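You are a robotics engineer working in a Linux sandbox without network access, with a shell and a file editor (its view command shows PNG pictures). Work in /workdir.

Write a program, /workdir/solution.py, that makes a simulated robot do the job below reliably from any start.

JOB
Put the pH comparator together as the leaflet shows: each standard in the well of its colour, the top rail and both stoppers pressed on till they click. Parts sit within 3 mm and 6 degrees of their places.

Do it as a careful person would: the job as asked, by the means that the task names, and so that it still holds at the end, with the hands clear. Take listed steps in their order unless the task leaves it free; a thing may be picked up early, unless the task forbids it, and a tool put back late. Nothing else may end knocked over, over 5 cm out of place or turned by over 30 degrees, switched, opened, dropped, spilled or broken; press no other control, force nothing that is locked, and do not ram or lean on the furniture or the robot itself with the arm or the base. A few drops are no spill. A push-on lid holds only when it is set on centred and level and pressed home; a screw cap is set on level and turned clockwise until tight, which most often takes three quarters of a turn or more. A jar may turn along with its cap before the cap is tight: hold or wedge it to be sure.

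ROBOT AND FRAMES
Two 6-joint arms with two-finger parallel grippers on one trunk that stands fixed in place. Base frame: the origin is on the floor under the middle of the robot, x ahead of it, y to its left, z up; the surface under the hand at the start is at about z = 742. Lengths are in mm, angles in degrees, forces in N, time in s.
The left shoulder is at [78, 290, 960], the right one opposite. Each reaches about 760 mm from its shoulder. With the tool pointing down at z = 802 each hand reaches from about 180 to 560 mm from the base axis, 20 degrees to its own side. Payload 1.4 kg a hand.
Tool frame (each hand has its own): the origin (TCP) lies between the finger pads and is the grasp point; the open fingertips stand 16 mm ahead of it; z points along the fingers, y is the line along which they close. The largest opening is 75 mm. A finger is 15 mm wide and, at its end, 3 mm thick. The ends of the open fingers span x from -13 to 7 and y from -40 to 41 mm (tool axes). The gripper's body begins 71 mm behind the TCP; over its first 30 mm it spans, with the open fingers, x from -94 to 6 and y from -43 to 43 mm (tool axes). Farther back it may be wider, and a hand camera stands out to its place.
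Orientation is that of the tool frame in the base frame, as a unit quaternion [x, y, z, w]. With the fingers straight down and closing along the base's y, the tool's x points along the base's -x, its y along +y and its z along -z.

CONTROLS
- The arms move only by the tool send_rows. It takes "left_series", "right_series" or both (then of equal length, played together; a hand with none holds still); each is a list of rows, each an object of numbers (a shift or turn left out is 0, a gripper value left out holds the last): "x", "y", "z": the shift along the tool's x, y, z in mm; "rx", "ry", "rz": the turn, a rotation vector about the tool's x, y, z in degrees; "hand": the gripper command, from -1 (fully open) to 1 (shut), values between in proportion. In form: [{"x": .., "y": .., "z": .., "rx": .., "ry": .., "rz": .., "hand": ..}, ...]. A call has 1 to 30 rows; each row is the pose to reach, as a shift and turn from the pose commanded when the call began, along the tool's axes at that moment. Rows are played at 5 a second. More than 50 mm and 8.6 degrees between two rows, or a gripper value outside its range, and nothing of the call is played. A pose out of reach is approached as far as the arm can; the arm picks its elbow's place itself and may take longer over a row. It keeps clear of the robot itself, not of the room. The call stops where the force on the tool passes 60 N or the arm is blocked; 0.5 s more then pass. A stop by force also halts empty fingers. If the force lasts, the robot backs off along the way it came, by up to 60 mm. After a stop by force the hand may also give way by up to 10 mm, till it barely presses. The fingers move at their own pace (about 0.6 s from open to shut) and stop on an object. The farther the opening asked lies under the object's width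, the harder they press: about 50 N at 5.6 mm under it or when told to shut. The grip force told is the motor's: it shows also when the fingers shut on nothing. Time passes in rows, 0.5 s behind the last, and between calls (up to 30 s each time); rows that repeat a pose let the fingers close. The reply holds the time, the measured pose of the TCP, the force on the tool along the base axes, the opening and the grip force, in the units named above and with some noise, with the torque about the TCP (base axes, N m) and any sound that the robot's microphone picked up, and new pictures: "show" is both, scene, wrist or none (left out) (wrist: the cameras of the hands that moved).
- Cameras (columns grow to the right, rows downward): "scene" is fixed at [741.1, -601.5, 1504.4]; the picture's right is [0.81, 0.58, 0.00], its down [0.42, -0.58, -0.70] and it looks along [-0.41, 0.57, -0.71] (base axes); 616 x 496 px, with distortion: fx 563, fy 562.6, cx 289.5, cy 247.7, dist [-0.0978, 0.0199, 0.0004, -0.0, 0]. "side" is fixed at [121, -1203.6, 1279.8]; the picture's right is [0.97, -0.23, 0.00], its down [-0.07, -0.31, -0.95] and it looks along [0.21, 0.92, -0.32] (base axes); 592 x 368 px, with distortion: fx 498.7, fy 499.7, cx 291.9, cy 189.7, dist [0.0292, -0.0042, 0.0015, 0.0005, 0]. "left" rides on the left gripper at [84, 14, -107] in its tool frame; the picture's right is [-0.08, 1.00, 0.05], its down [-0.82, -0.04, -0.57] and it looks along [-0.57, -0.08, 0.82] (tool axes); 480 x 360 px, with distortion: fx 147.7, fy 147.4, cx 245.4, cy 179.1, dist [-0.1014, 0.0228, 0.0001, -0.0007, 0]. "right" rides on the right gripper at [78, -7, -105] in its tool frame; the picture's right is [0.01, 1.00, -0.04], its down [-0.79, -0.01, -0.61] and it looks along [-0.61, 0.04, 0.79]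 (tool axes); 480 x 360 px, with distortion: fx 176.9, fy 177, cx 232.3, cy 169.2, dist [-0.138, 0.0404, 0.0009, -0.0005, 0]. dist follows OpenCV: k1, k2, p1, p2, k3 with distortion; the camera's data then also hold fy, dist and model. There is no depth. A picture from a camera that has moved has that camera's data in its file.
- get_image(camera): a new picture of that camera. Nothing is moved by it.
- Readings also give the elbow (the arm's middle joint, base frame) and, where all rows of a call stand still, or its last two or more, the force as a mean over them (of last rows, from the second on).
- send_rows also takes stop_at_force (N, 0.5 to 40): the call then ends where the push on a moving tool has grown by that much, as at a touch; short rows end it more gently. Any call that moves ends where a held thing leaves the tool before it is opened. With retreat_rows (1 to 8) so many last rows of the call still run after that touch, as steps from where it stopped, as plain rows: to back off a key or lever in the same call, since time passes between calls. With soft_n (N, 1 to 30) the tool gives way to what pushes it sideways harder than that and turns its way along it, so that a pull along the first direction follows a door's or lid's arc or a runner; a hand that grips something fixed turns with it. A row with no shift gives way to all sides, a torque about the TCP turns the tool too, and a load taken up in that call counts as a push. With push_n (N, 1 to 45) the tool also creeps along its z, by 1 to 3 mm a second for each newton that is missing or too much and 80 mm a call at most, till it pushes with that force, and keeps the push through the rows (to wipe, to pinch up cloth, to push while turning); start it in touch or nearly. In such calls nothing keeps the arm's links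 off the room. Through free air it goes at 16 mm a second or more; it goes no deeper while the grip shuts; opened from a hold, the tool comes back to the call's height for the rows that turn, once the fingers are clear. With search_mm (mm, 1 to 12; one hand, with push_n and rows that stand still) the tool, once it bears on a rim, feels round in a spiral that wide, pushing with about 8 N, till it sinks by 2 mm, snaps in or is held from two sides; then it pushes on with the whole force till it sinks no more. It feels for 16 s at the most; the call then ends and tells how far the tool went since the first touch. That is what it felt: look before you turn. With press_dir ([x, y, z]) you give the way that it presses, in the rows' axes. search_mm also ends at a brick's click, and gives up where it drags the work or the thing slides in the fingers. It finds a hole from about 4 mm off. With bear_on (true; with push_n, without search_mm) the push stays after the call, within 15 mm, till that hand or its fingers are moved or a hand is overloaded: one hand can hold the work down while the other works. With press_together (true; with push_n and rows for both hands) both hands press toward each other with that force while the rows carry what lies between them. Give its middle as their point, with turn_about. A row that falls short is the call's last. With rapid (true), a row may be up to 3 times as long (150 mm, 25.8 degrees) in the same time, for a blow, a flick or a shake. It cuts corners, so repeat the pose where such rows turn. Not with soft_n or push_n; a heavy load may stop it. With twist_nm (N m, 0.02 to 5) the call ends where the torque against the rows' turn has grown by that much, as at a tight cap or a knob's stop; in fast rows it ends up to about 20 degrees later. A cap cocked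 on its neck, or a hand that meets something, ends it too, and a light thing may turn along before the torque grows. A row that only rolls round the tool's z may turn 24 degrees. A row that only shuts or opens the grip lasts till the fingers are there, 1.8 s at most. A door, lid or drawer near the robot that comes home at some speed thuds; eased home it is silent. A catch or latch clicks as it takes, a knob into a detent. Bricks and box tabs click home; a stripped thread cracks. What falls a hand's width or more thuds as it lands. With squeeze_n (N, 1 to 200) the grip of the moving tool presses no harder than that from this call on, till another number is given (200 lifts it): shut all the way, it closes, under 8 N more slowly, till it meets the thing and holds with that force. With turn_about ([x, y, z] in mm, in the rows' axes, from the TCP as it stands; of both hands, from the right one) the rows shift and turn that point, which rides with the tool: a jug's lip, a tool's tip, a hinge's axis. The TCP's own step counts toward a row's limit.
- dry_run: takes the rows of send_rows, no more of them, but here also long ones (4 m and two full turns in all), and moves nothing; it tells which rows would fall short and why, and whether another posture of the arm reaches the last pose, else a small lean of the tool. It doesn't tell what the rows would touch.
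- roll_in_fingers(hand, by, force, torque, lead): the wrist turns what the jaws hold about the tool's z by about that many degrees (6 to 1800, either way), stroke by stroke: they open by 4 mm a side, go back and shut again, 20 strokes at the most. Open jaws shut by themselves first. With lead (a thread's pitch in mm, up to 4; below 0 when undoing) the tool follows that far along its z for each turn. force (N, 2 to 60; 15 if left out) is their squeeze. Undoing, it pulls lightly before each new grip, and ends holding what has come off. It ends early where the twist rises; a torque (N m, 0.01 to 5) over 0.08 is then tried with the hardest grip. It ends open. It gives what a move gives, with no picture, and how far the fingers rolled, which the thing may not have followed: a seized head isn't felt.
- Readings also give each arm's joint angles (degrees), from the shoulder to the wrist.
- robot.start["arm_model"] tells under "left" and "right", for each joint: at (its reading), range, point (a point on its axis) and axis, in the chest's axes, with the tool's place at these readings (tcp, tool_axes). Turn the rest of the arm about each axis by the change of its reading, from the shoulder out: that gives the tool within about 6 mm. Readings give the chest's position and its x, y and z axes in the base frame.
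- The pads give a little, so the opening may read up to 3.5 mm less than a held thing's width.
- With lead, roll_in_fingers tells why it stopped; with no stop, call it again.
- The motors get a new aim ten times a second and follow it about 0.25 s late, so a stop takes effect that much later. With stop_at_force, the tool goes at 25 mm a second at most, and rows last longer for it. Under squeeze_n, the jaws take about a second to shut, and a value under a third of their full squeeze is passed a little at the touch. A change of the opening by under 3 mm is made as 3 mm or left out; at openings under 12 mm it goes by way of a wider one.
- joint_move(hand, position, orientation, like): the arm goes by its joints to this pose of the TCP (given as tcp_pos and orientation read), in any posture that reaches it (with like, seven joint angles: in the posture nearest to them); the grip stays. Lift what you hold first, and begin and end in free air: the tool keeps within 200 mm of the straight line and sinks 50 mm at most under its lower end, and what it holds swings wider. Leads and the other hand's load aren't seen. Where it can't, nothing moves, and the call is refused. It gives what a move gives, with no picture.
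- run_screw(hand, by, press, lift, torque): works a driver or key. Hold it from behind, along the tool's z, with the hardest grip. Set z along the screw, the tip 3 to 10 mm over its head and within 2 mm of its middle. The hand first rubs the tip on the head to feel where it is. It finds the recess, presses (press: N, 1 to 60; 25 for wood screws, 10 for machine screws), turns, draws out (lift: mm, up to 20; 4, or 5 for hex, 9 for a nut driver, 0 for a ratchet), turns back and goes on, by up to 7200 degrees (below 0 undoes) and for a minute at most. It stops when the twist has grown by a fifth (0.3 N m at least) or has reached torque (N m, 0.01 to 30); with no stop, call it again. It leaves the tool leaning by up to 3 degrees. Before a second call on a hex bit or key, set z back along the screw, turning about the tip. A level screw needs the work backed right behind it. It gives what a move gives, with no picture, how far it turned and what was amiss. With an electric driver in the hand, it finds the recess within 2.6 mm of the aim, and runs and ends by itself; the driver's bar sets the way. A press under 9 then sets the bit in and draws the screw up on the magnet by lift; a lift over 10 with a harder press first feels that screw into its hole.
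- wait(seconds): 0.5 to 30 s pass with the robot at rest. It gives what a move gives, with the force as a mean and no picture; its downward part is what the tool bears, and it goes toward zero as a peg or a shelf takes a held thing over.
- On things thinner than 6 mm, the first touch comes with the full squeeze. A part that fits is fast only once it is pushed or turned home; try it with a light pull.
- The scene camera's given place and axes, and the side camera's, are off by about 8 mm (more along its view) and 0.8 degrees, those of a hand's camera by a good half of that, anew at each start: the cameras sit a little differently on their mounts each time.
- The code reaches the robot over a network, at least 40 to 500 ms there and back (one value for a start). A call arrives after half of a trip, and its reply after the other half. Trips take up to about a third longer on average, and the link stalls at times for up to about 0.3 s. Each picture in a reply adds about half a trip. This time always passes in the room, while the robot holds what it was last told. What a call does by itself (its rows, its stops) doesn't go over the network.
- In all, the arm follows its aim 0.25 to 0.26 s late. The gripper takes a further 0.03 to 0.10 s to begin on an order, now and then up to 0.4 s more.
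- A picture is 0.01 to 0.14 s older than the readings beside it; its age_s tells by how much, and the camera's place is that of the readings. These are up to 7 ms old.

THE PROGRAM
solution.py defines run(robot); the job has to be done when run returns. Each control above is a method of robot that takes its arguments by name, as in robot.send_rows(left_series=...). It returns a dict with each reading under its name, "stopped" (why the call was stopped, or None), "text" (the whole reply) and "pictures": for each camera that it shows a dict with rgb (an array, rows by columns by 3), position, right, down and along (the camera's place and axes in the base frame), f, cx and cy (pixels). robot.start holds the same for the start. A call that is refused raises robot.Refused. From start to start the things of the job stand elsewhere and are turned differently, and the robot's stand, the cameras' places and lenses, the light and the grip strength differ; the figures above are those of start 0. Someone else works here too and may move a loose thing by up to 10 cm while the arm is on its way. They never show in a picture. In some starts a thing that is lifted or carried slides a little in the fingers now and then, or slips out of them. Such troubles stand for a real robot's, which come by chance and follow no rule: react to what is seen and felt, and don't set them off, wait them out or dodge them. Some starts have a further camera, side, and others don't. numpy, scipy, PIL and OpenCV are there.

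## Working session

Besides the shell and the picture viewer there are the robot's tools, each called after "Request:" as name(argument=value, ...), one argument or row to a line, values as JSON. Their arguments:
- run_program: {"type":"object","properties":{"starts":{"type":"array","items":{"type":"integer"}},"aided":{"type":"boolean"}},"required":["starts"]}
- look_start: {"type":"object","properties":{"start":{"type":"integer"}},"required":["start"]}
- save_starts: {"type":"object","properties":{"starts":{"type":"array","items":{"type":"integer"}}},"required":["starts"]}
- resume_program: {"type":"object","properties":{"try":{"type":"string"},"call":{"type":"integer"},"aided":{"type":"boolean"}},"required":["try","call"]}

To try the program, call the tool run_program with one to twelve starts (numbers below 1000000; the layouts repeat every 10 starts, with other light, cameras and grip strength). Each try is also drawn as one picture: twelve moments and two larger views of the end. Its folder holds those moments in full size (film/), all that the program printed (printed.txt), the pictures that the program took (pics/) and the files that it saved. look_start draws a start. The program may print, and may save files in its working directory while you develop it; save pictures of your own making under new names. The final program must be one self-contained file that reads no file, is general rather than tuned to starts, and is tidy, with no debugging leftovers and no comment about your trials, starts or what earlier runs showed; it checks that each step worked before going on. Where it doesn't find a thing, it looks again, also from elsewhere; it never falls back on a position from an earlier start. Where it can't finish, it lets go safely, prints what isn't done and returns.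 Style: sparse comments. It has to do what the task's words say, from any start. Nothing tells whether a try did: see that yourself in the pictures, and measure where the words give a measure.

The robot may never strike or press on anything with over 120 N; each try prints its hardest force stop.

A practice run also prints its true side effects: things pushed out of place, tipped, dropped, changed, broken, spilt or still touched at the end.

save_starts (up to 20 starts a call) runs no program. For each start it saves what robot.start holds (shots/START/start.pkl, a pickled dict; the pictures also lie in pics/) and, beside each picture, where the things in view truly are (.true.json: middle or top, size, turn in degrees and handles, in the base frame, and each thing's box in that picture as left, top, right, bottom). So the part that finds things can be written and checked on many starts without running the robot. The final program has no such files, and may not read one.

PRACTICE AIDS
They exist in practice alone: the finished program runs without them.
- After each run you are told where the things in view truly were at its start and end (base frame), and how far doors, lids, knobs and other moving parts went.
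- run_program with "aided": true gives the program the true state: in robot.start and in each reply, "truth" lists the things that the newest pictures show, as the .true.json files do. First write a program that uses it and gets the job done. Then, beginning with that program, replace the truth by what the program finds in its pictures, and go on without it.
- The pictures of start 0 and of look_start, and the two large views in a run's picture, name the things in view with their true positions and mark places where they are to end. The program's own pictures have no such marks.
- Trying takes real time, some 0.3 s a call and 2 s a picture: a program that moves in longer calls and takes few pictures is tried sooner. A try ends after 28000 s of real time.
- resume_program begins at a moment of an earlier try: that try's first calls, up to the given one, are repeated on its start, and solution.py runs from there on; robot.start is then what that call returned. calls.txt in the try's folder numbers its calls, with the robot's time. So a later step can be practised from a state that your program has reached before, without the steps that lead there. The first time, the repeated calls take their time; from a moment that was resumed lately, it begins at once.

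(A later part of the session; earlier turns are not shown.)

```bash
cd /workdir && sed -n 420,545p src/f_job.py; cat src/c_wfind.py
```

```text
            if (all(thing.distance(swept).min() > room for thing in things)
                    and easy_to_take(self.arms, part.at(shifted(part.T, length * way)), things)):
                try:
                    self.push(part, way, length + 8)
                    return self.search(part)
                except Setback as setback:
                    print(f"{part.name}: {setback}")
        raise Setback("no hand can take it from there")

    def seat_fit(self, part, views):
        """The pose in which a part is seen in its seat or just over it, or None."""
        levels = np.linspace(0, part.seat.depth, int(part.seat.depth / 4) + 2)
        doubt = (0.2, 0.2, 1, 0, 0, 0) if part.round else (0.2, 2, 1, 0.5, 0, 0)
        guesses = [((0, 0, (a + b) / 2, np.degrees((b - a) / 2 / part.length), 0, 0), doubt, 0.03 * bool(a or b))
                   for a, b in (zip(levels, levels) if part.round else itertools.product(levels, levels))]
        T, support = refit(part.at(part.seat.T), views, self.others(part), part.seat.T, guesses)
        print('  lifts', apply(inv(part.seat.T) @ T, part.feet)[:, 2].round(1), round(support, 2), round(views[-1].support, 2))  # DBG
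        return T if support > PROOF[part.kind] else None

    def secure(self, part):
        """See that a part sits right in its seat, help it down if not, and press it till it clicks if it is meant to."""
        y, clicks, presses = part.seat.local[1, 3], part.kind in ("rail", "stopper"), 0
        for k in range(9):
            if clicks and any(arm.snapped for arm in self.arms):
                return self.seated.append(part)
            T = self.seat_fit(part, [self.look(self.active)]) if part.round and not k else None
            if T is None or T[2, 3] > part.seat.T[2, 3] + 2.5:
                views = [self.face_block(eye) for eye in ((-110, y - 50, 230), (-110, y + 50, 180))]
                T = self.seat_fit(part, views)
            if T is None:
                self.recheck(y, views)
                raise Setback("it isn't in its place")
            part.T, lifts = T, apply(inv(part.seat.T) @ T, part.feet)[:, 2]
            end = np.sign(lifts[1] - lifts[0])
            if lifts.max() < 3 and (not clicks or presses == 5):
                self.silent += [part] * clicks
                return self.seated.append(part)
            try:
                if part.kind == "screen" and lifts.max() > part.seat.depth - 4 > lifts.min():
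                    self.push(part, -end * part.seat.T[:3, 1], 9 + k)
                elif clicks and lifts.max() < 4.5:
                    self.press(part, (0, 0.6, -0.6)[k % 3] * part.feet[1, 1], lifts.max(), 56)
                    presses += 1
                elif k < 2:
                    self.press(part, 0.5 * end * part.feet[1, 1], lifts.max(), 8)
                else:
                    return
            except Setback as setback:
                print(f"{part.name}: {setback}")

    def recheck(self, y, views):
        """Strike off the loose parts near y that no longer show in their seats."""
        loose = "cell" if any(part.kind == "rail" for part in self.seated) else "standard"
        for part in [part for part in self.seated if part.kind == loose and abs(part.seat.local[1, 3] - y) < 35]:
            if self.seat_fit(part, views) is None:
                self.seated.remove(part)
                part.lost = True

    def advance(self, part):
        """One go at a part: find it if need be, carry it and see to its seat."""
        if part.lost or part.T is None:
            self.search(part)
        part.lost = False
        for step in self.carry, self.secure:
            try:
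                if step == self.carry or norm((part.T - part.seat.T)[:2, 3]) < 8:
                    step(part)
            except Setback as setback:
                print(f"{part.name}: {setback}")
                self.active.shunned.append(self.active.q)
                part.lost = True

    def assemble(self):
        goes = []
        while len(self.seated) < len(self.parts):
            part = next(part for part in self.parts if part not in self.seated)
            if goes.count(part) == 12:
                raise Trouble(f"the {part.name} couldn't be put in")
            if [part] != goes[-1:]:
                for arm in self.arms:
                    arm.snapped, arm.shunned = False, []
            goes.append(part)
            self.advance(part)
            if part in self.seated:
                part.T = part.seat.T

    def inspect(self):
        """The parts that are not seen in their seats. The screen is hidden by now."""
        views = [self.face_block((-150, y, 170)) for y in (-90, 0, 90)]
        fits = {part: self.seat_fit(part, views) for part in self.seated if part.kind != "screen"}
        return [part for part, T in fits.items() if T is None or T[2, 3] > part.seat.T[2, 3] + 3]

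    def withdraw(self):
        """Set down what is still held on a free part of the board, and draw back."""
        arm = self.active
        if arm and arm.held:
            for place in open_places(self.others(arm.held), 30, 10):
                T = pose(place + (arm.hang(arm.tool) + 1) * UP, arm.tool[:3, :3])
                if arm.room(T) > 3:
                    arm.travel(T)
                    break
            arm.held = None
            arm.fingers(arm.gap + 12)
        self.use(None)


def run(robot):
    job, unsure = Job(robot), []
    DEV['job'] = job  # DBG
    try:
        job.prepare()
        job.assemble()
        unsure = job.inspect()
    except Trouble as trouble:
        print(f"Stopped: {trouble}.")
    try:
        job.withdraw()
    except Trouble as trouble:
        print(f"The hands may not be clear: {trouble}.")
    undone = [part.name for part in job.parts if part in unsure + job.silent or part not in job.seated]
    print("Not in place: " + ", ".join(undone) if undone else "The comparator is put together.")
    DEV['summary'] = ' '.join(undone[:2]) or 'DONE'  # DBG
def edge_map(views, z, xs, ys):
    """The edges that the views agree on at height z, each as strength * exp(2i * direction of its normal)."""
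    total, weight = np.zeros((len(xs), len(ys)), np.complex64), np.full((len(xs), len(ys)), 0.03, np.float32)
    for view in views:
        i, j = (np.flatnonzero(abs(g - e) < 1.3 * view.eye[2]) for g, e in zip((xs, ys), view.eye))
        i, j = i[:len(i) // 5 * 5], j[:len(j) // 5 * 5]
        if len(i) and len(j):
            X = np.stack(np.broadcast_arrays(xs[i[2::5], None], ys[j[2::5]], z), -1)
            u, far = view.project(X), norm(view.eye - X, axis=-1)
            w = view.clear(u, 6) * ((view.eye[2] - z) / far) ** 2 * (200 / far) ** 2
            w = w * cv2.erode((w > 0).astype(np.uint8), None, borderValue=0)
            u, w = (cv2.resize(a.astype(np.float32), (len(j), len(i))) for a in (u, w))
            top = cv2.remap(view.image, u, None, cv2.INTER_LINEAR)
            g = np.square(cv2.Sobel(top, -1, 0, 1) + 1j * cv2.Sobel(top, -1, 1, 0)).sum(-1)
            window = np.s_[i[0]:i[-1] + 1, j[0]:j[-1] + 1]
            total[window] += w * g / (abs(g) + 50 ** 2)
            weight[window] += w
    return total / weight


def outline_peaks(edges, outline, yaws, count):
    """The best places for a level outline in an edge map: (score, row, column, yaw)."""
    best, angle = np.zeros(edges.shape, np.float32), np.zeros(edges.shape)
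    half = int(abs(outline[:, :2]).max() * 1.1) + 2
    for yaw in yaws:
        R, kernel = about(2, yaw), np.zeros((2 * half + 1,) * 2, np.complex64)
        cells = np.round(outline[:, :3] @ R.T).astype(int) + half
        np.add.at(kernel, (cells[:, 0], cells[:, 1]), -np.exp(2j * np.radians(heading(outline[:, 3:]) + yaw)))
        score = sum(cv2.filter2D(f(edges).copy(), -1, f(kernel).copy()) for f in (np.real, np.imag)) / len(outline)
        angle[score > best], best = yaw, np.maximum(best, score)
    i, j = np.nonzero((best == cv2.dilate(best, np.ones((15, 15)))) & (best > 0.08))
    return sorted(zip(best[i, j], i, j, angle[i, j]), reverse=True)[:count]


def fit_pose(thing, views, others, doubt, reaches=(3, 2, 2), axes=None):
    """Fit a thing to the views. doubt is how far it may shift along and turn about axes. Returns pose and support."""
    axes = pose(thing.T[:3, 3]) if axes is None else axes
    local, prior, v = inv(axes) @ thing.T, np.diag(np.maximum(doubt, 1e-3) ** -2.0), np.zeros(6)
    for reach in reaches:
        found = [Matches(view, thing.at(axes @ nudged(pose(), v) @ local), others, reach) for view in views]
        r, A = jacobian(lambda x: np.concatenate([m.residual(axes @ nudged(pose(), x) @ local) for m in found]), v)
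        v = v - np.linalg.solve(A.T @ A + prior, A.T @ r + prior @ v)
    return axes @ nudged(pose(), v) @ local, sum(m.weight.sum() for m in found) / (len(r) + 10)


def refit(thing, views, others, axes, guesses):
    """The best fit from several guesses, each a nudge along and about axes, its doubt and a handicap."""
    fits = [fit_pose(thing.at(axes @ nudged(pose(), v) @ inv(axes) @ thing.T), views, others, doubt, (4, 3, 2, 2), axes)
            for v, doubt, _ in guesses]
    return fits[np.argmax([fit[1] - guess[2] for fit, guess in zip(fits, guesses)])]


def colour(views, thing, z, others):
    """The median hue, saturation and value of a thing's side at height z, or of its top."""
    found = []
    for view in views:
        eye = apply(inv(thing.T), view.eye) - z * UP
        toward = eye * [1, thing.round, 0]
        toward /= norm(toward) + 1e-9
        if z >= thing.height or toward @ eye > 0.3 * norm(eye):
            X = apply(thing.T, [z * UP + toward * thing.radius * (z < thing.height)])
            found += list(view.sample(view.project(X))[view.sees(X, others)])
    return cv2.cvtColor(np.float32([[np.median(found or [(0, 0, 0)], axis=0)]]), cv2.COLOR_RGB2HSV)[0, 0]


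def slid_by(view, standard):
    """How much lower than it is thought to be a standard's coloured body is seen to begin under its cap."""
    toward, slides = apply(inv(standard.T), view.eye) * [1, 1, 0], np.arange(0, 24, 0.5)
    X = np.outer(standard.solids[0].z1 - slides, UP) + standard.radius * toward / norm(toward)
    rgb = view.sample(view.project(apply(standard.T, X)))
    tint = np.minimum(hue_strength(rgb, HUES[standard.name.split()[0]]) / (rgb.max(-1) + 12), 0.3)
    return slides[np.cumsum((0.15 - tint) * (rgb.max(-1) > 35)).argmax()]


def graduation(views, cell, z):
    """How clearly a thin line shows round a cell at height z."""
    E, found = circle(z * UP, cell.radius, 24), [0]
    X, along = apply(cell.T, E[:, :3]), E[:, 3:] @ cell.T[:3, :3].T
    for view in views:
        u, n = view.across(X, along)
        ridge = abs(2 * view.sample(u) - view.sample(u + 1.2 * n) - view.sample(u - 1.2 * n)).mean(1)
        found += list(ridge[view.clear(u) & ~cell.hides(view.eye, X, -0.2)])
    return np.mean(found)


def likeness(part, views, others):
    """Credit for a round part's body showing one even colour in all views and, for a cell, its green tint and its mark."""
    def green(rgb):
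        return rgb @ (-1, 1.6, -0.6) / (rgb.mean(-1) + 10)

    X = apply(part.T, grid((-3, 3), (-3, 3), np.linspace(11, max(0.6 * part.height, 15), 4)).T)
    lights, tints = [], []
    for view in views:
        rgb = view.sample(view.project(X))[view.sees(X, others)]
        lights += list(rgb.mean(1))
        tints += list(green(rgb) - np.median(green(view.image[::8, ::8][view.mask[::8, ::8] == 0])))
    credit = -0.0015 * max(0, np.ptp(np.percentile(lights or [0, 255], (15, 85))) - 60)
    if part.kind == "cell":
        upper, lower = (max(graduation(views, part, z + dz) for dz in (-0.8, 0, 0.8)) for z in (33.8, part.height - 33.8))
        credit += 1.5 * np.clip(np.percentile(tints or [0], 25), -0.04, 0.05) + 0.005 * np.clip(upper - lower, -8, 8)
    return credit


def looks_right(part, views, others):
    """Whether the colours and marks at the part's pose are the part's own."""
    top = part.height - 5 * (tilt(part.T) > 30)
    (hue, tint, light), side = (colour(views, part, z, others) for z in (top, 0.65 * part.height))
    if part.kind == "rail":
        along = [colour(views, part.at(part.T @ pose(share * part.feet[1])), top, others) for share in (-0.8, -0.4, 0, 0.4, 0.8)]
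        return sum(0 < light < 135 and tint * light < 16 + 0.12 * light for _, tint, light in along) >= 2
    if part.kind == "bottle":
        return tint > 0.3 and abs(wrap(hue)) < 25
    return tint < 0.26 and light > 115 and (part.kind != "standard" or side[1] > 0.33)


def sort_standards(parts):
    """Share out the poses found among the standards so that the hues seen there fit best."""
    found = [(part.T, part.hue) for part in parts if part.T is not None]
    misfit = wrap(np.subtract.outer([hue for _, hue in found], [HUES[part.name.split()[0]] for part in parts]))
    for part in parts:
        part.T = None
    for i, j in zip(*linear_sum_assignment(np.minimum(misfit ** 2, 40 ** 2))):
        if abs(misfit[i, j]) < 25:
            parts[j].T, parts[j].hue = found[i]


def is_free(part, things):
    """Whether the other things leave room for a part in its pose."""
    core = apply(part.T, np.outer(np.linspace(13 if part.round else 0.8 * part.height, 0.8 * part.height, 6), UP))
    return all(t.distance(core if t.kind in SHAPES else core[-1]).min() > min(part.radius, 6) - 1
               and (tilt(part.T) < 60 or t.distance(apply(part.T, part.feet)).min() > -3) for t in things)


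def attitudes(part, fallen):
    """The ways in which a part may rest: its poses over the ground, its outline from above, that outline's height and yaws."""
    r, l, h = part.solids[-1 if part.round else 0].hi
    ways = [([pose()], circle(0, r, 64), h, [0]) if part.round else ([pose()], rectangle(-r, r, -l, l, 0, 1), h, range(0, 180, 2))]
    half = part.half_width(UP)
    lying = pose(R=about(2, np.arange(0, 360, 30))) @ pose(part.radius * UP, about(1, 90)) @ pose((half - h) * UP)
    if fallen and part.kind == "stopper":
        ways.append(([pose(h * UP, about(1, 180)), *lying], circle(0, r, 64), h - part.solids[0].hi[2], [0]))
    elif fallen:
        ways.append((lying[::6], rectangle(-half, half, -part.length, part.length, 0, 1), part.radius * (2 - part.round),
                     range(0, 180, 5 if part.round else 2)))
    return ways


def rough_poses(part, views, things, xs, ys, fallen):
    """Where the part's outline shows: (score, axes, pose in them, doubt along and about them)."""
    grounds = [0, TABLE_Z] + fallen * [7.5, 14.4, 22, *PERCHES.get(part.kind, ())]
    for (poses, outline, height, yaws), ground in itertools.product(attitudes(part, fallen), grounds):
        z = ground + 1.5 * (part.kind == "rail")
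        for score, i, j, yaw in outline_peaks(edge_map(views, z + height, xs, ys), outline, yaws, 30 if part.round else 4):
            axes, rim = pose((xs[i], ys[j], z), about(2, yaw)), BOARD.distance(np.array([xs[i], ys[j], TABLE_Z / 2]))
            if not (score > 0.25 and rim < 3 if ground >= 0 else score > 0.13 and (rim > -3 or not part.round)):
                continue
            if ground > 0 and min(thing.distance(np.linspace(*apply(axes, part.feet), 9)).min() for thing in things) > 25:
                continue
            for rest in poses:
                propped = abs(rest[2, 2]) < 0.5 and ground > 0
                doubt = {"screen": (3, 5, 0.5, 0.3, 0, 2), "rail": (3, 5, 3, 1, 0, 2)}
                yield score * (0.7 if ground > 0 else 1), axes, rest, doubt.get(part.kind, (3, 3, 4 * propped, 0, 8 * propped, 10))
    if fallen and part.round:
        # It may also lean in the mouth of its seat.
        for yaw, lean in itertools.product(range(0, 360, 30), (15, 30, 45)):
            yield 0.35, part.seat.T @ pose((part.seat.depth - 3) * UP, about(2, yaw)), pose(R=about(1, lean)), (2, 2, 3, 8, 8, 0)


def candidates(part, views, things, xs, ys, fallen):
    """Poses at which the views may show the part: (merit, pose, the views that show it best), the best first."""
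    found = []
    for score, axes, rest, doubt in rough_poses(part, views, things, xs, ys, fallen):
        guess = part.at(axes @ rest)
        near = sorted((v for v in views if v.clear(v.project(guess.middle))), key=lambda v: norm(v.eye - guess.middle))[:6]
        if near and is_free(guess, things) and (not part.round or looks_right(guess, near, things)):
            guess.T, support = fit_pose(guess, near, things, doubt, (3, 3, 2, 2)[bool(tilt(rest) < 1):], axes)
            if support > 0.15 and is_free(guess, things) and looks_right(guess, near, things):
                let_down = sum(norm(T[:3, 3] - guess.T[:3, 3]) < 12 and T[:3, 2] @ guess.T[:3, 2] > 0.8 for T in part.refuted)
                credit = likeness(guess, near, things) if part.round else 0
                found.append((support * score ** 0.3 + credit - 0.07 * let_down, guess.T, near))
    return sorted(found, key=lambda f: -f[0])
```

```bash
cd /workdir && cat src/a_geom.py src/b_kit.py src/c_vis.py
```

```text
"""Assemble the pH comparator with two soft arms guided by their hand cameras.

All planning is done in the kit's frame: the origin lies on the board under the green well, x points
from the wells to the screen's slot, y toward the red well, z up. The wells are 30 units apart, so a
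unit is about a millimetre; each arm measures the true scale along with its own errors.
"""
import itertools

import cv2
import numpy as np
from numpy.linalg import inv, norm
from scipy.linalg import block_diag
from scipy.optimize import linear_sum_assignment
from scipy.spatial.transform import Rotation

DOWN = np.diag([-1.0, 1.0, -1.0])
UP = np.array([0.0, 0.0, 1.0])


class Trouble(Exception):
    """The job can't go on."""


class Setback(Trouble):
    """A step did not work out, but may do so when tried anew."""


# ---------------------------------------------------------------- geometry

def pose(p=(0, 0, 0), R=np.eye(3)):
    p, R = np.asarray(p, float), np.asarray(R, float)
    T = np.zeros(np.broadcast_shapes(p.shape[:-1], R.shape[:-2]) + (4, 4))
    T[..., :3, :3], T[..., :3, 3], T[..., 3, 3] = R, p, 1
    return T


def apply(T, X):
    return np.asarray(X, float) @ np.swapaxes(T[..., :3, :3], -1, -2) + (T[:3, 3] if T.ndim == 2 else T[..., None, :3, 3])


def turn(vector):
    return cv2.Rodrigues(np.radians(np.asarray(vector, float)))[0]


def about(axis, angle):
    a = np.radians(angle)
    R = np.zeros(np.shape(a) + (3, 3))
    i, j = (axis + 1) % 3, (axis + 2) % 3
    R[..., axis, axis] = 1
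    R[..., i, i] = R[..., j, j] = np.cos(a)
    R[..., j, i] = np.sin(a)
    R[..., i, j] = -R[..., j, i]
    return R


def aim(yaw, pitch=0.0, roll=0.0):
    """Tool orientation with the fingers down, swung by pitch toward the heading yaw."""
    return about(2, yaw) @ about(1, -np.asarray(pitch)) @ about(0, roll) @ DOWN


def nudged(T, v):
    return pose(T[:3, 3] + v[:3], turn(v[3:]) @ T[:3, :3])


def shifted(T, d):
    return pose(T[..., :3, 3] + d, T[..., :3, :3])


def offset(A, B):
    """The shift and turn that take pose B to pose A."""
    return np.r_[A[:3, 3] - B[:3, 3], Rotation.from_matrix(A[:3, :3] @ B[:3, :3].T).as_rotvec(degrees=True)]


def heading(v):
    return np.degrees(np.arctan2(v[..., 1], v[..., 0]))


def tilt(T):
    return np.degrees(np.arccos(np.clip(T[..., 2, 2], -1, 1)))


def wrap(a, period=360):
    return (a + period / 2) % period - period / 2


def grid(*axes):
    return np.array(list(itertools.product(*axes)), float).T


def jacobian(f, x, h=1e-3):
    r = f(x)
    return r, np.array([(f(x + h * e) - r) / h for e in np.eye(len(x))]).T


def circle(centre, r, n):
    """Edge samples: each row holds a point and the edge's direction there."""
    a = (np.arange(n) + 0.5) * 2 * np.pi / n
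    return np.c_[centre + r * np.c_[np.cos(a), np.sin(a), 0 * a], -np.sin(a), np.cos(a), 0 * a]


def line(a, b, spacing):
    a, d = np.array(a, float), np.subtract(b, a)
    n = max(1, int(round(norm(d) / spacing)))
    return np.c_[a + (np.arange(n)[:, None] + 0.5) / n * d, np.tile(d / norm(d), (n, 1))]


def rectangle(x0, x1, y0, y1, z, spacing):
    c = [(x0, y0, z), (x1, y0, z), (x1, y1, z), (x0, y1, z)]
    return np.concatenate([line(c[i - 1], c[i], spacing) for i in range(4)])


class Box:
    def __init__(self, x0, x1, y0, y1, z0, z1):
        self.lo, self.hi = np.array([x0, y0, z0], float), np.array([x1, y1, z1], float)

    def distance(self, X):
        d = np.maximum(self.lo - X, X - self.hi)
        return norm(np.maximum(d, 0), axis=-1) + np.minimum(d.max(-1), 0)

    def hides(self, eye, X, grow):
        d = eye - X + 1e-9
        a, b = (self.lo - grow - X) / d, (self.hi + grow - X) / d
        return np.maximum(np.minimum(a, b).max(-1), 0) < np.minimum(np.maximum(a, b).min(-1), 1)

    def edges(self, eye, spacing):
        (x0, y0, z0), (x1, y1, z1) = self.lo, self.hi
        return np.concatenate([rectangle(x0, x1, y0, y1, z, spacing) for z in (z0, z1)]
                              + [line((x, y, z0), (x, y, z1), spacing) for x in (x0, x1) for y in (y0, y1)])


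class Cylinder:
    def __init__(self, r, z0, z1, y=0.0):
        self.r, self.z0, self.z1, self.c = r, z0, z1, np.array([0.0, y])
        self.lo, self.hi = np.array([-r, y - r, z0]), np.array([r, y + r, z1])

    def distance(self, X):
        a = norm(X[..., :2] - self.c, axis=-1) - self.r
        b = np.maximum(self.z0 - X[..., 2], X[..., 2] - self.z1)
        return np.hypot(np.maximum(a, 0), np.maximum(b, 0)) + np.minimum(np.maximum(a, b), 0)

    def hides(self, eye, X, grow):
        d = eye - X + 1e-9
        a, b = (self.z0 - grow - X[..., 2]) / d[..., 2], (self.z1 + grow - X[..., 2]) / d[..., 2]
        lo, hi = np.maximum(np.minimum(a, b), 0), np.minimum(np.maximum(a, b), 1)
        e, d = X[..., :2] - self.c, d[..., :2]
        t = np.clip(-(e * d).sum(-1) / (d * d).sum(-1), lo, hi)
        return (lo < hi) & (norm(e + t[..., None] * d, axis=-1) < self.r + grow)

    def edges(self, eye, spacing):
        out = [circle((*self.c, z), self.r, max(8, int(6.3 * self.r / spacing))) for z in (self.z0, self.z1)]
        d = eye[:2] - self.c
        for side in (-1, 1):
            a = np.arctan2(d[1], d[0]) + side * np.arccos(min(1, self.r / (norm(d) + 1e-9)))
            e = self.c + self.r * np.array([np.cos(a), np.sin(a)])
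            out.append(line((*e, self.z0), (*e, self.z1), spacing))
        return np.concatenate(out)


class Thing:
    """A rigid body of boxes and cylinders; T is its pose, or None while it is not found."""

    def __init__(self, name, solids, marks=(), spacing=2.5, T=None):
        self.name, self.kind = name, name.split()[-1]
        self.solids, self.marks, self.spacing, self.T = solids, list(marks), spacing, T
        self.radius, self.length, self.height = np.max([s.hi for s in solids], axis=0)
        self.round = self.radius == self.length
        self.feet = np.outer((-1, 1), (0, self.length - self.radius, 0))
        self.corners = grid((-self.radius, self.radius), (-self.length, self.length), (0, self.height)).T

    @property
    def middle(self):
        return apply(self.T, UP * self.height / 2)

    def half_width(self, direction):
        """Half of what it measures between pads that close along a direction of its own frame."""
        return self.radius if abs(direction[2]) < 0.5 else (self.height - self.solids[0].lo[2]) / 2

    def at(self, T):
        return Thing(self.name, self.solids, self.marks, self.spacing, T)

    def distance(self, X):
        X = apply(inv(self.T), X)
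        return np.min([s.distance(X) for s in self.solids], axis=0)

    def hides(self, eye, X, grow):
        back = inv(self.T)
        eye, X = apply(back, eye), apply(back, X)
        return np.any([s.hides(eye, X, grow) for s in self.solids], axis=0)

    def edges(self, eye):
        """The edge samples, in the body's own frame, that it doesn't hide from eye."""
        eye = apply(inv(self.T), eye)
        E = np.concatenate([s.edges(eye, self.spacing) for s in self.solids] + self.marks)
        return E[~np.any([s.hides(eye, E[:, :3], -0.25) for s in self.solids], axis=0)]


# ---------------------------------------------------------------- the kit

HUES = {"purple": 279, "blue": 227, "teal": 180, "green": 117, "yellow": 49, "orange": 20, "red": 358}
RINGS = np.array([(0, 30 * i, 26.0) for i in range(-3, 4)])
TABLE_Z = -7.7
BOARD = Box(-194.1, 113.1, -354.3, 354.3, TABLE_Z, 0)
# The racks, cell holder, rail rests and screen clips that are part of the board.
RACKS = Thing(
    "work board",
    [Box(-171.1, 25.1, 284.8, 313.2, 0, 14.4), Box(-171.1, -30.8, 224.1, 252.5, 0, 14.4),
     Box(-98.7, -0.3, -217.7, -184.5, 0, 12.7)]
    + [Box(-156.9, -119.9, y - 5.6, y + 5.6, 0, 11.4) for y in (98.2, -60.9)]
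    + [Box(-165.5, -148.1, y - 7.2, y + 7.2, 0, 16) for y in (-179.7, -310.4)],
    [circle((56.1 * k - 157.2, y, 14.4), 7.4, 10) for y, n in ((299, 4), (238.3, 3)) for k in range(n)]
    + [circle((x, -201.1, 12.7), 9.7, 12) for x in (-82.3, -16.8)] + [rectangle(-194.1, 113.1, -354.3, 354.3, 0, 14)],
    spacing=7, T=pose())
BLOCK = Thing(
    "comparator block",
    [Box(-58.8, -17.6, -126.1, 126.1, 0, 20), Box(-17.6, 27.1, -126.1, 126.1, 0, 25.5),
     Cylinder(8.1, 25.5, 66.4, -116.1), Cylinder(8.1, 25.5, 66.4, 116.1)],
    [circle(c, r, n) for c in RINGS for r, n in ((7.0, 12), (11.1, 16))]
    + [circle((-40.3, y, 20), r, 16) for y, r in ((-67.4, 13.4), (14.9, 9.6), (74.8, 9.6))]
    + [circle((0, y, 66.4), 4.1, 8) for y in (-116.1, 116.1)]
    + [rectangle(13.2, 17.7, -101.9, 101.9, 25.5, 10), line((-10.6, -105, 26), (-10.6, 105, 26), 10)],
    spacing=7, T=pose())
OVER_Z, SAFE_Z = 74, 95
SHAPES = {
    "screen": ([Box(-1.85, 1.85, -100.5, 100.5, 0, 56.1)], [], 5),
    "standard": ([Cylinder(6.85, 1, 44.5), Cylinder(6.95, 44.5, 57.2)], [], 2.5),
    "rail": ([Box(-9.15, 9.15, -125, 125, 8.7, 20.2), Cylinder(3.7, 0, 8.7, -116.1), Cylinder(3.7, 0, 8.7, 116.1)], [], 4),
    "cell": ([Cylinder(9.2, 0, 48.3)], [], 2.5),
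    "stopper": ([Cylinder(7.3, 0, 7.2), Cylinder(10.15, 7.2, 18.5)], [], 2.5),
    "bottle": ([Cylinder(12.8, 0, 36.6), Cylinder(7.25, 41.8, 54.1)], [], 2.5),
}
# Heights at which a part may come to rest on the parts that were put in before it.
PERCHES = {"rail": (56, 64), "stopper": (49.5, 55.8)}

# The finger's outline, station by station: z, x from, x to, thickness (tool frame, mm).
FINGER = np.array([[16, -2, 6, 2.5], [5, -10, 6, 4.5], [-6, -18, 6, 7], [-35, -39, 7, 16],
                   [-53, -55, 7, 23], [-60, -90, 7, 24], [-71, -90, 7, 24]])
TIP = np.array([2.0, 0, 16])


# ---------------------------------------------------------------- pictures

class View:
    """A picture with its lens; T is the camera's pose."""

    def __init__(self, picture):
        self.image = picture["rgb"].astype(np.float32)
        self.size = np.array(self.image.shape[1::-1])
        self.f = np.array([picture["f"], picture.get("fy", picture["f"])])
        self.c = np.array([picture["cx"], picture["cy"]])
        self.dist = np.array(picture.get("dist", np.zeros(5)))
        axes = np.c_[picture["right"], picture["down"], picture["along"]]
        self.T = pose(picture["position"], Rotation.from_matrix(axes).as_matrix())
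        self.mask = np.zeros(self.image.shape[:2], np.uint8)
        r = np.linspace(0, 4, 400)
        bent = r * (1 + self.dist[0] * r ** 2 + self.dist[1] * r ** 4 + self.dist[4] * r ** 6)
        n = np.argmax((np.gradient(bent) <= 0) | (bent * self.f[0] > 0.55 * norm(self.size)) | (r == 4))
        self.radii = bent[:n], r[:n]

    @property
    def eye(self):
        return self.T[:3, 3]

    def lens(self, X):
        z = np.maximum(X[..., 2], 1e-3)
        x, y = X[..., 0] / z, X[..., 1] / z
        valid = x * x + y * y <= self.radii[1][-1] ** 2
        r = np.minimum(x * x + y * y, self.radii[1][-1] ** 2)
        k1, k2, p1, p2, k3 = self.dist
        g = 1 + r * (k1 + r * (k2 + r * k3))
        return np.stack([x * g + valid * (2 * p1 * x * y + p2 * (r + 2 * x * x)),
                         y * g + valid * (p1 * (r + 2 * y * y) + 2 * p2 * x * y)], -1) * self.f + self.c

    def project(self, X, T=None):
        T = self.T if T is None else T
        return self.lens((X - T[:3, 3]) @ T[:3, :3])

    def on_plane(self, u, z):
        v = (np.asarray(u, float) - self.c) / self.f
        r = norm(v, axis=-1, keepdims=True) + 1e-9
        d = np.concatenate([v * np.interp(r, *self.radii) / r, np.ones_like(r)], -1) @ self.T[:3, :3].T
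        return self.eye + d * (z - self.eye[2]) / d[..., 2:]

    def sample(self, u, image=None):
        image = self.image if image is None else image
        n = u.size // 2
        flat = np.zeros((n // 1000 + 1, 1000, 2), np.float32)
        flat.reshape(-1, 2)[:n] = np.clip(u.reshape(-1, 2), -9, 9999)
        out = cv2.remap(image, flat, None, cv2.INTER_LINEAR, borderMode=cv2.BORDER_REPLICATE)
        return out.reshape(-1, *image.shape[2:])[:n].reshape(u.shape[:-1] + image.shape[2:])

    def clear(self, u, margin=2):
        return ((u > margin) & (u < self.size - 1 - margin)).all(-1) & (self.sample(u, self.mask) == 0)

    def sees(self, X, things):
        seen = self.clear(self.project(X))
        for thing in things:
            seen &= ~thing.hides(self.eye, X, 1.0 if thing.kind in SHAPES else -0.3)
        return seen

    def across(self, X, along):
        """The pixels of edge samples and the normals to the edges there."""
        u = self.project(X)
        t = self.project(X + 0.2 * along) - u
        return u, t[..., ::-1] * [1, -1] / (norm(t, axis=-1, keepdims=True) + 1e-9)

    def contrast(self, u, n):
        """How clearly, from 0 to 1, an edge with normal n passes through pixel u."""
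        g = norm(self.sample(u + n) - self.sample(u - n), axis=-1)
        return self.clear(u) * g / (g + 30)

    def match(self, X, along, reach):
        """Seek edges across the projected samples: their pixels, normals and strengths from 0 to 1."""
        u, n = self.across(X, along)
        t = n[:, ::-1] * [-1, 1]
        k = np.arange(-reach - 1.5, reach + 1.51, 0.5)
        across = u[:, None] + k[:, None] * n[:, None]
        I = sum(self.sample(across + s * t[:, None]) for s in (-0.7, 0, 0.7)) / 3
        g = norm(I[:, 4:] + I[:, 3:-1] - I[:, 1:-3] - I[:, :-4], axis=2) / 5.2
        k = k[3:-3]
        peak = (g[:, 1:-1] >= g[:, :-2]) & (g[:, 1:-1] > g[:, 2:])
        score = peak * np.sqrt(g[:, 1:-1]) * np.exp(-0.5 * (k / reach) ** 2)
        i, j = np.arange(len(X)), score.argmax(1)
        a, b, c = g[i, j], g[i, j + 1], g[i, j + 2]
        d = np.clip(k[j] + 0.25 * (a - c) / np.minimum(a - 2 * b + c, -1e-6), -reach, reach)
        return u + n * d[:, None], n, peak.any(1) * np.clip((b - 1.5) / 6, 0, 1)


class Matches:
    """The edges of one thing as found in one view."""

    def __init__(self, view, thing, others, reach):
        E = thing.edges(view.eye)
        E = E[view.sees(apply(thing.T, E[:, :3]), others)]
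        self.view, self.X = view, E[:, :3]
        self.u, self.n, self.strength = view.match(apply(thing.T, self.X), E[:, 3:] @ thing.T[:3, :3].T, reach)
        self.weight = self.strength / (1 + (self.miss(thing.T) / (0.22 * reach)) ** 2)

    def miss(self, T, camera=None):
        return ((self.view.project(apply(T, self.X), camera) - self.u) * self.n).sum(1)

    def residual(self, T, camera=None):
        return self.miss(T, camera) * np.sqrt(self.weight) / 0.6


def seen_edges(view, thing, others):
    """A thing's edge samples that the view shows: points and directions."""
    E = thing.edges(view.eye)
    E = np.c_[apply(thing.T, E[:, :3]), E[:, 3:] @ thing.T[:3, :3].T]
    return E[view.sees(E[:, :3], others)]


def best_shift(view, E):
    """Some of the edge samples and their pixels, after the one shift of them all that fits the picture best."""
    u, n = view.across(E[:, :3], E[:, 3:])
    shifts = grid(*[np.arange(-15, 16, 1.5)] * 2).T
    span = norm(view.project(E[:, :3] + E[:, 3:]) - u, axis=1)
    some = np.s_[::len(E) // 12 + 1]
    return E[some, :3], u[some] + shifts[(view.contrast(u + shifts[:, None], n) @ span).argmax()]


def locate_camera(view, spread, block, parts, thorough):
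    """Fit view.T, whose covariance is spread, and the block's place on the board to their edges.

    Returns what the picture tells about the camera, as an information matrix and vector, or None.
    """
    T0, B0 = view.T, block.T

    def poses(v):
        return nudged(B0, np.r_[v[6:8], 0, 0, 0, v[8]]), nudged(T0, v[:6])

    def fit(reaches, loose, slid, points=(), pixels=()):
        prior, v = inv(block_diag(spread + loose, block.spread + np.diag([slid, slid, slid / 3]) ** 2)), np.zeros(9)

        def solve(residual):
            r, A = jacobian(lambda x: residual(*poses(x)).ravel(), v)
            return v - np.linalg.solve(A.T @ A + prior, A.T @ r + prior @ v), A.T @ A + prior

        for _ in range(4 if len(points) else 0):
            v = solve(lambda B, T: view.project(apply(B @ inv(B0), points), T) - pixels)[0]
        for reach in reaches:
            B, view.T = poses(v)
            a, b = Matches(view, block.at(B), parts + [RACKS], reach), Matches(view, RACKS, parts + [block.at(B)], reach)
            v, info = solve(lambda B, T: np.r_[a.residual(B, T), b.residual(RACKS.T, T)])
        view.T = T0
        support = min((a.weight.sum() + b.weight.sum()) / (len(a.X) + len(b.X) + 20), (a.weight.sum() + 50) / (len(a.X) + 50))
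        return support - 0.03 * (len(points) > 0), v, inv(info), spread + loose

    fits, wide = [fit((3, 2, 2), 0, 0)], (6, 5, 4, 3, 2, 2, 2)
    if thorough or fits[0][0] < 0.5:
        E = seen_edges(view, block, parts)
        both = np.r_[E, seen_edges(view, RACKS, parts + [block])]
        if len(both) > 40:
            fits.append(fit(wide, np.diag([1.5] * 3 + [0.7] * 3) ** 2, 0, *best_shift(view, both)))
        if len(E) > 100:
            fits.append(fit(wide, 0, 5, *best_shift(view, E)))
    if thorough or max(f[0] for f in fits) < 0.45:
        rings = find_rings(view, apply(B0, RINGS[3]), 170, range(-60, 61, 2))
        if rings:
            fits.append(fit(wide, 0, 0 if thorough else 50, apply(B0, RINGS[list(rings)]), list(rings.values())))
    view.support, v, spreads, prior = max(fits, key=lambda f: f[0])
    if view.support < (0.4 if thorough else 0.34):
        view.support = 0
        return None
    (block.T, view.T), block.spread = poses(v), spreads[6:, 6:] + np.diag([0.1, 0.1, 0.03]) ** 2
    return inv(spreads[:6, :6]) - inv(prior), inv(spreads[:6, :6]) @ v[:6]


def hue_strength(rgb, hue):
    a, b = rgb[..., 0] - (rgb[..., 1] + rgb[..., 2]) / 2, 0.866 * (rgb[..., 1] - rgb[..., 2])
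    c, s = float(np.cos(np.radians(hue))), float(np.sin(np.radians(hue)))
    return np.maximum(0, a * c + b * s - 1.3 * np.abs(b * c - a * s))


def find_rings(view, centre, half, yaws):
    """Seek the row of coloured wells on the level plane round centre: {ring's index: pixel}."""
    step, pad = 1.5, 90
    g = np.arange(-half, half, step)
    u = view.project(np.stack(np.broadcast_arrays(centre[0] + g[:, None], centre[1] + g, centre[2]), -1))
    top = view.sample(u) * view.clear(u)[..., None]
    r = np.hypot(*np.mgrid[-12:13, -12:13]) * step
    ring, rest = np.exp(-0.5 * ((r - 9.5) / 2.5) ** 2), 2.0 * (r < 4) + ((r > 14) & (r < 18))
    maps = [cv2.filter2D(hue_strength(top, h), -1, ring / ring.sum() - rest / rest.sum()) for h in HUES.values()]
    soft = [np.pad(np.sqrt(np.maximum(cv2.dilate(m, np.ones((3, 3))), 0)), pad) for m in maps]
    best, n = -1, len(g)
    for yaw, pitch in itertools.product(np.radians(yaws), np.arange(26, 36)):
        steps = np.round(np.arange(-3, 4)[:, None] * pitch / step * [-np.sin(yaw), np.cos(yaw)]).astype(int)
        total = sum(m[pad + i:pad + i + n, pad + j:pad + j + n] for m, (i, j) in zip(soft, steps))
        if total.max() > best:
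            best, cells = total.max(), np.unravel_index(total.argmax(), total.shape) + steps
    rings = {}
    for k, (i, j) in enumerate(cells):
        if 3 <= min(i, j) and max(i, j) < n - 3:
            near = maps[k][i - 3:i + 4, j - 3:j + 4]
            if near.max() > 4:
                rings[k] = u[i - 3:i + 4, j - 3:j + 4].reshape(-1, 2)[near.argmax()]
    return rings if len(rings) >= 5 else {}
```

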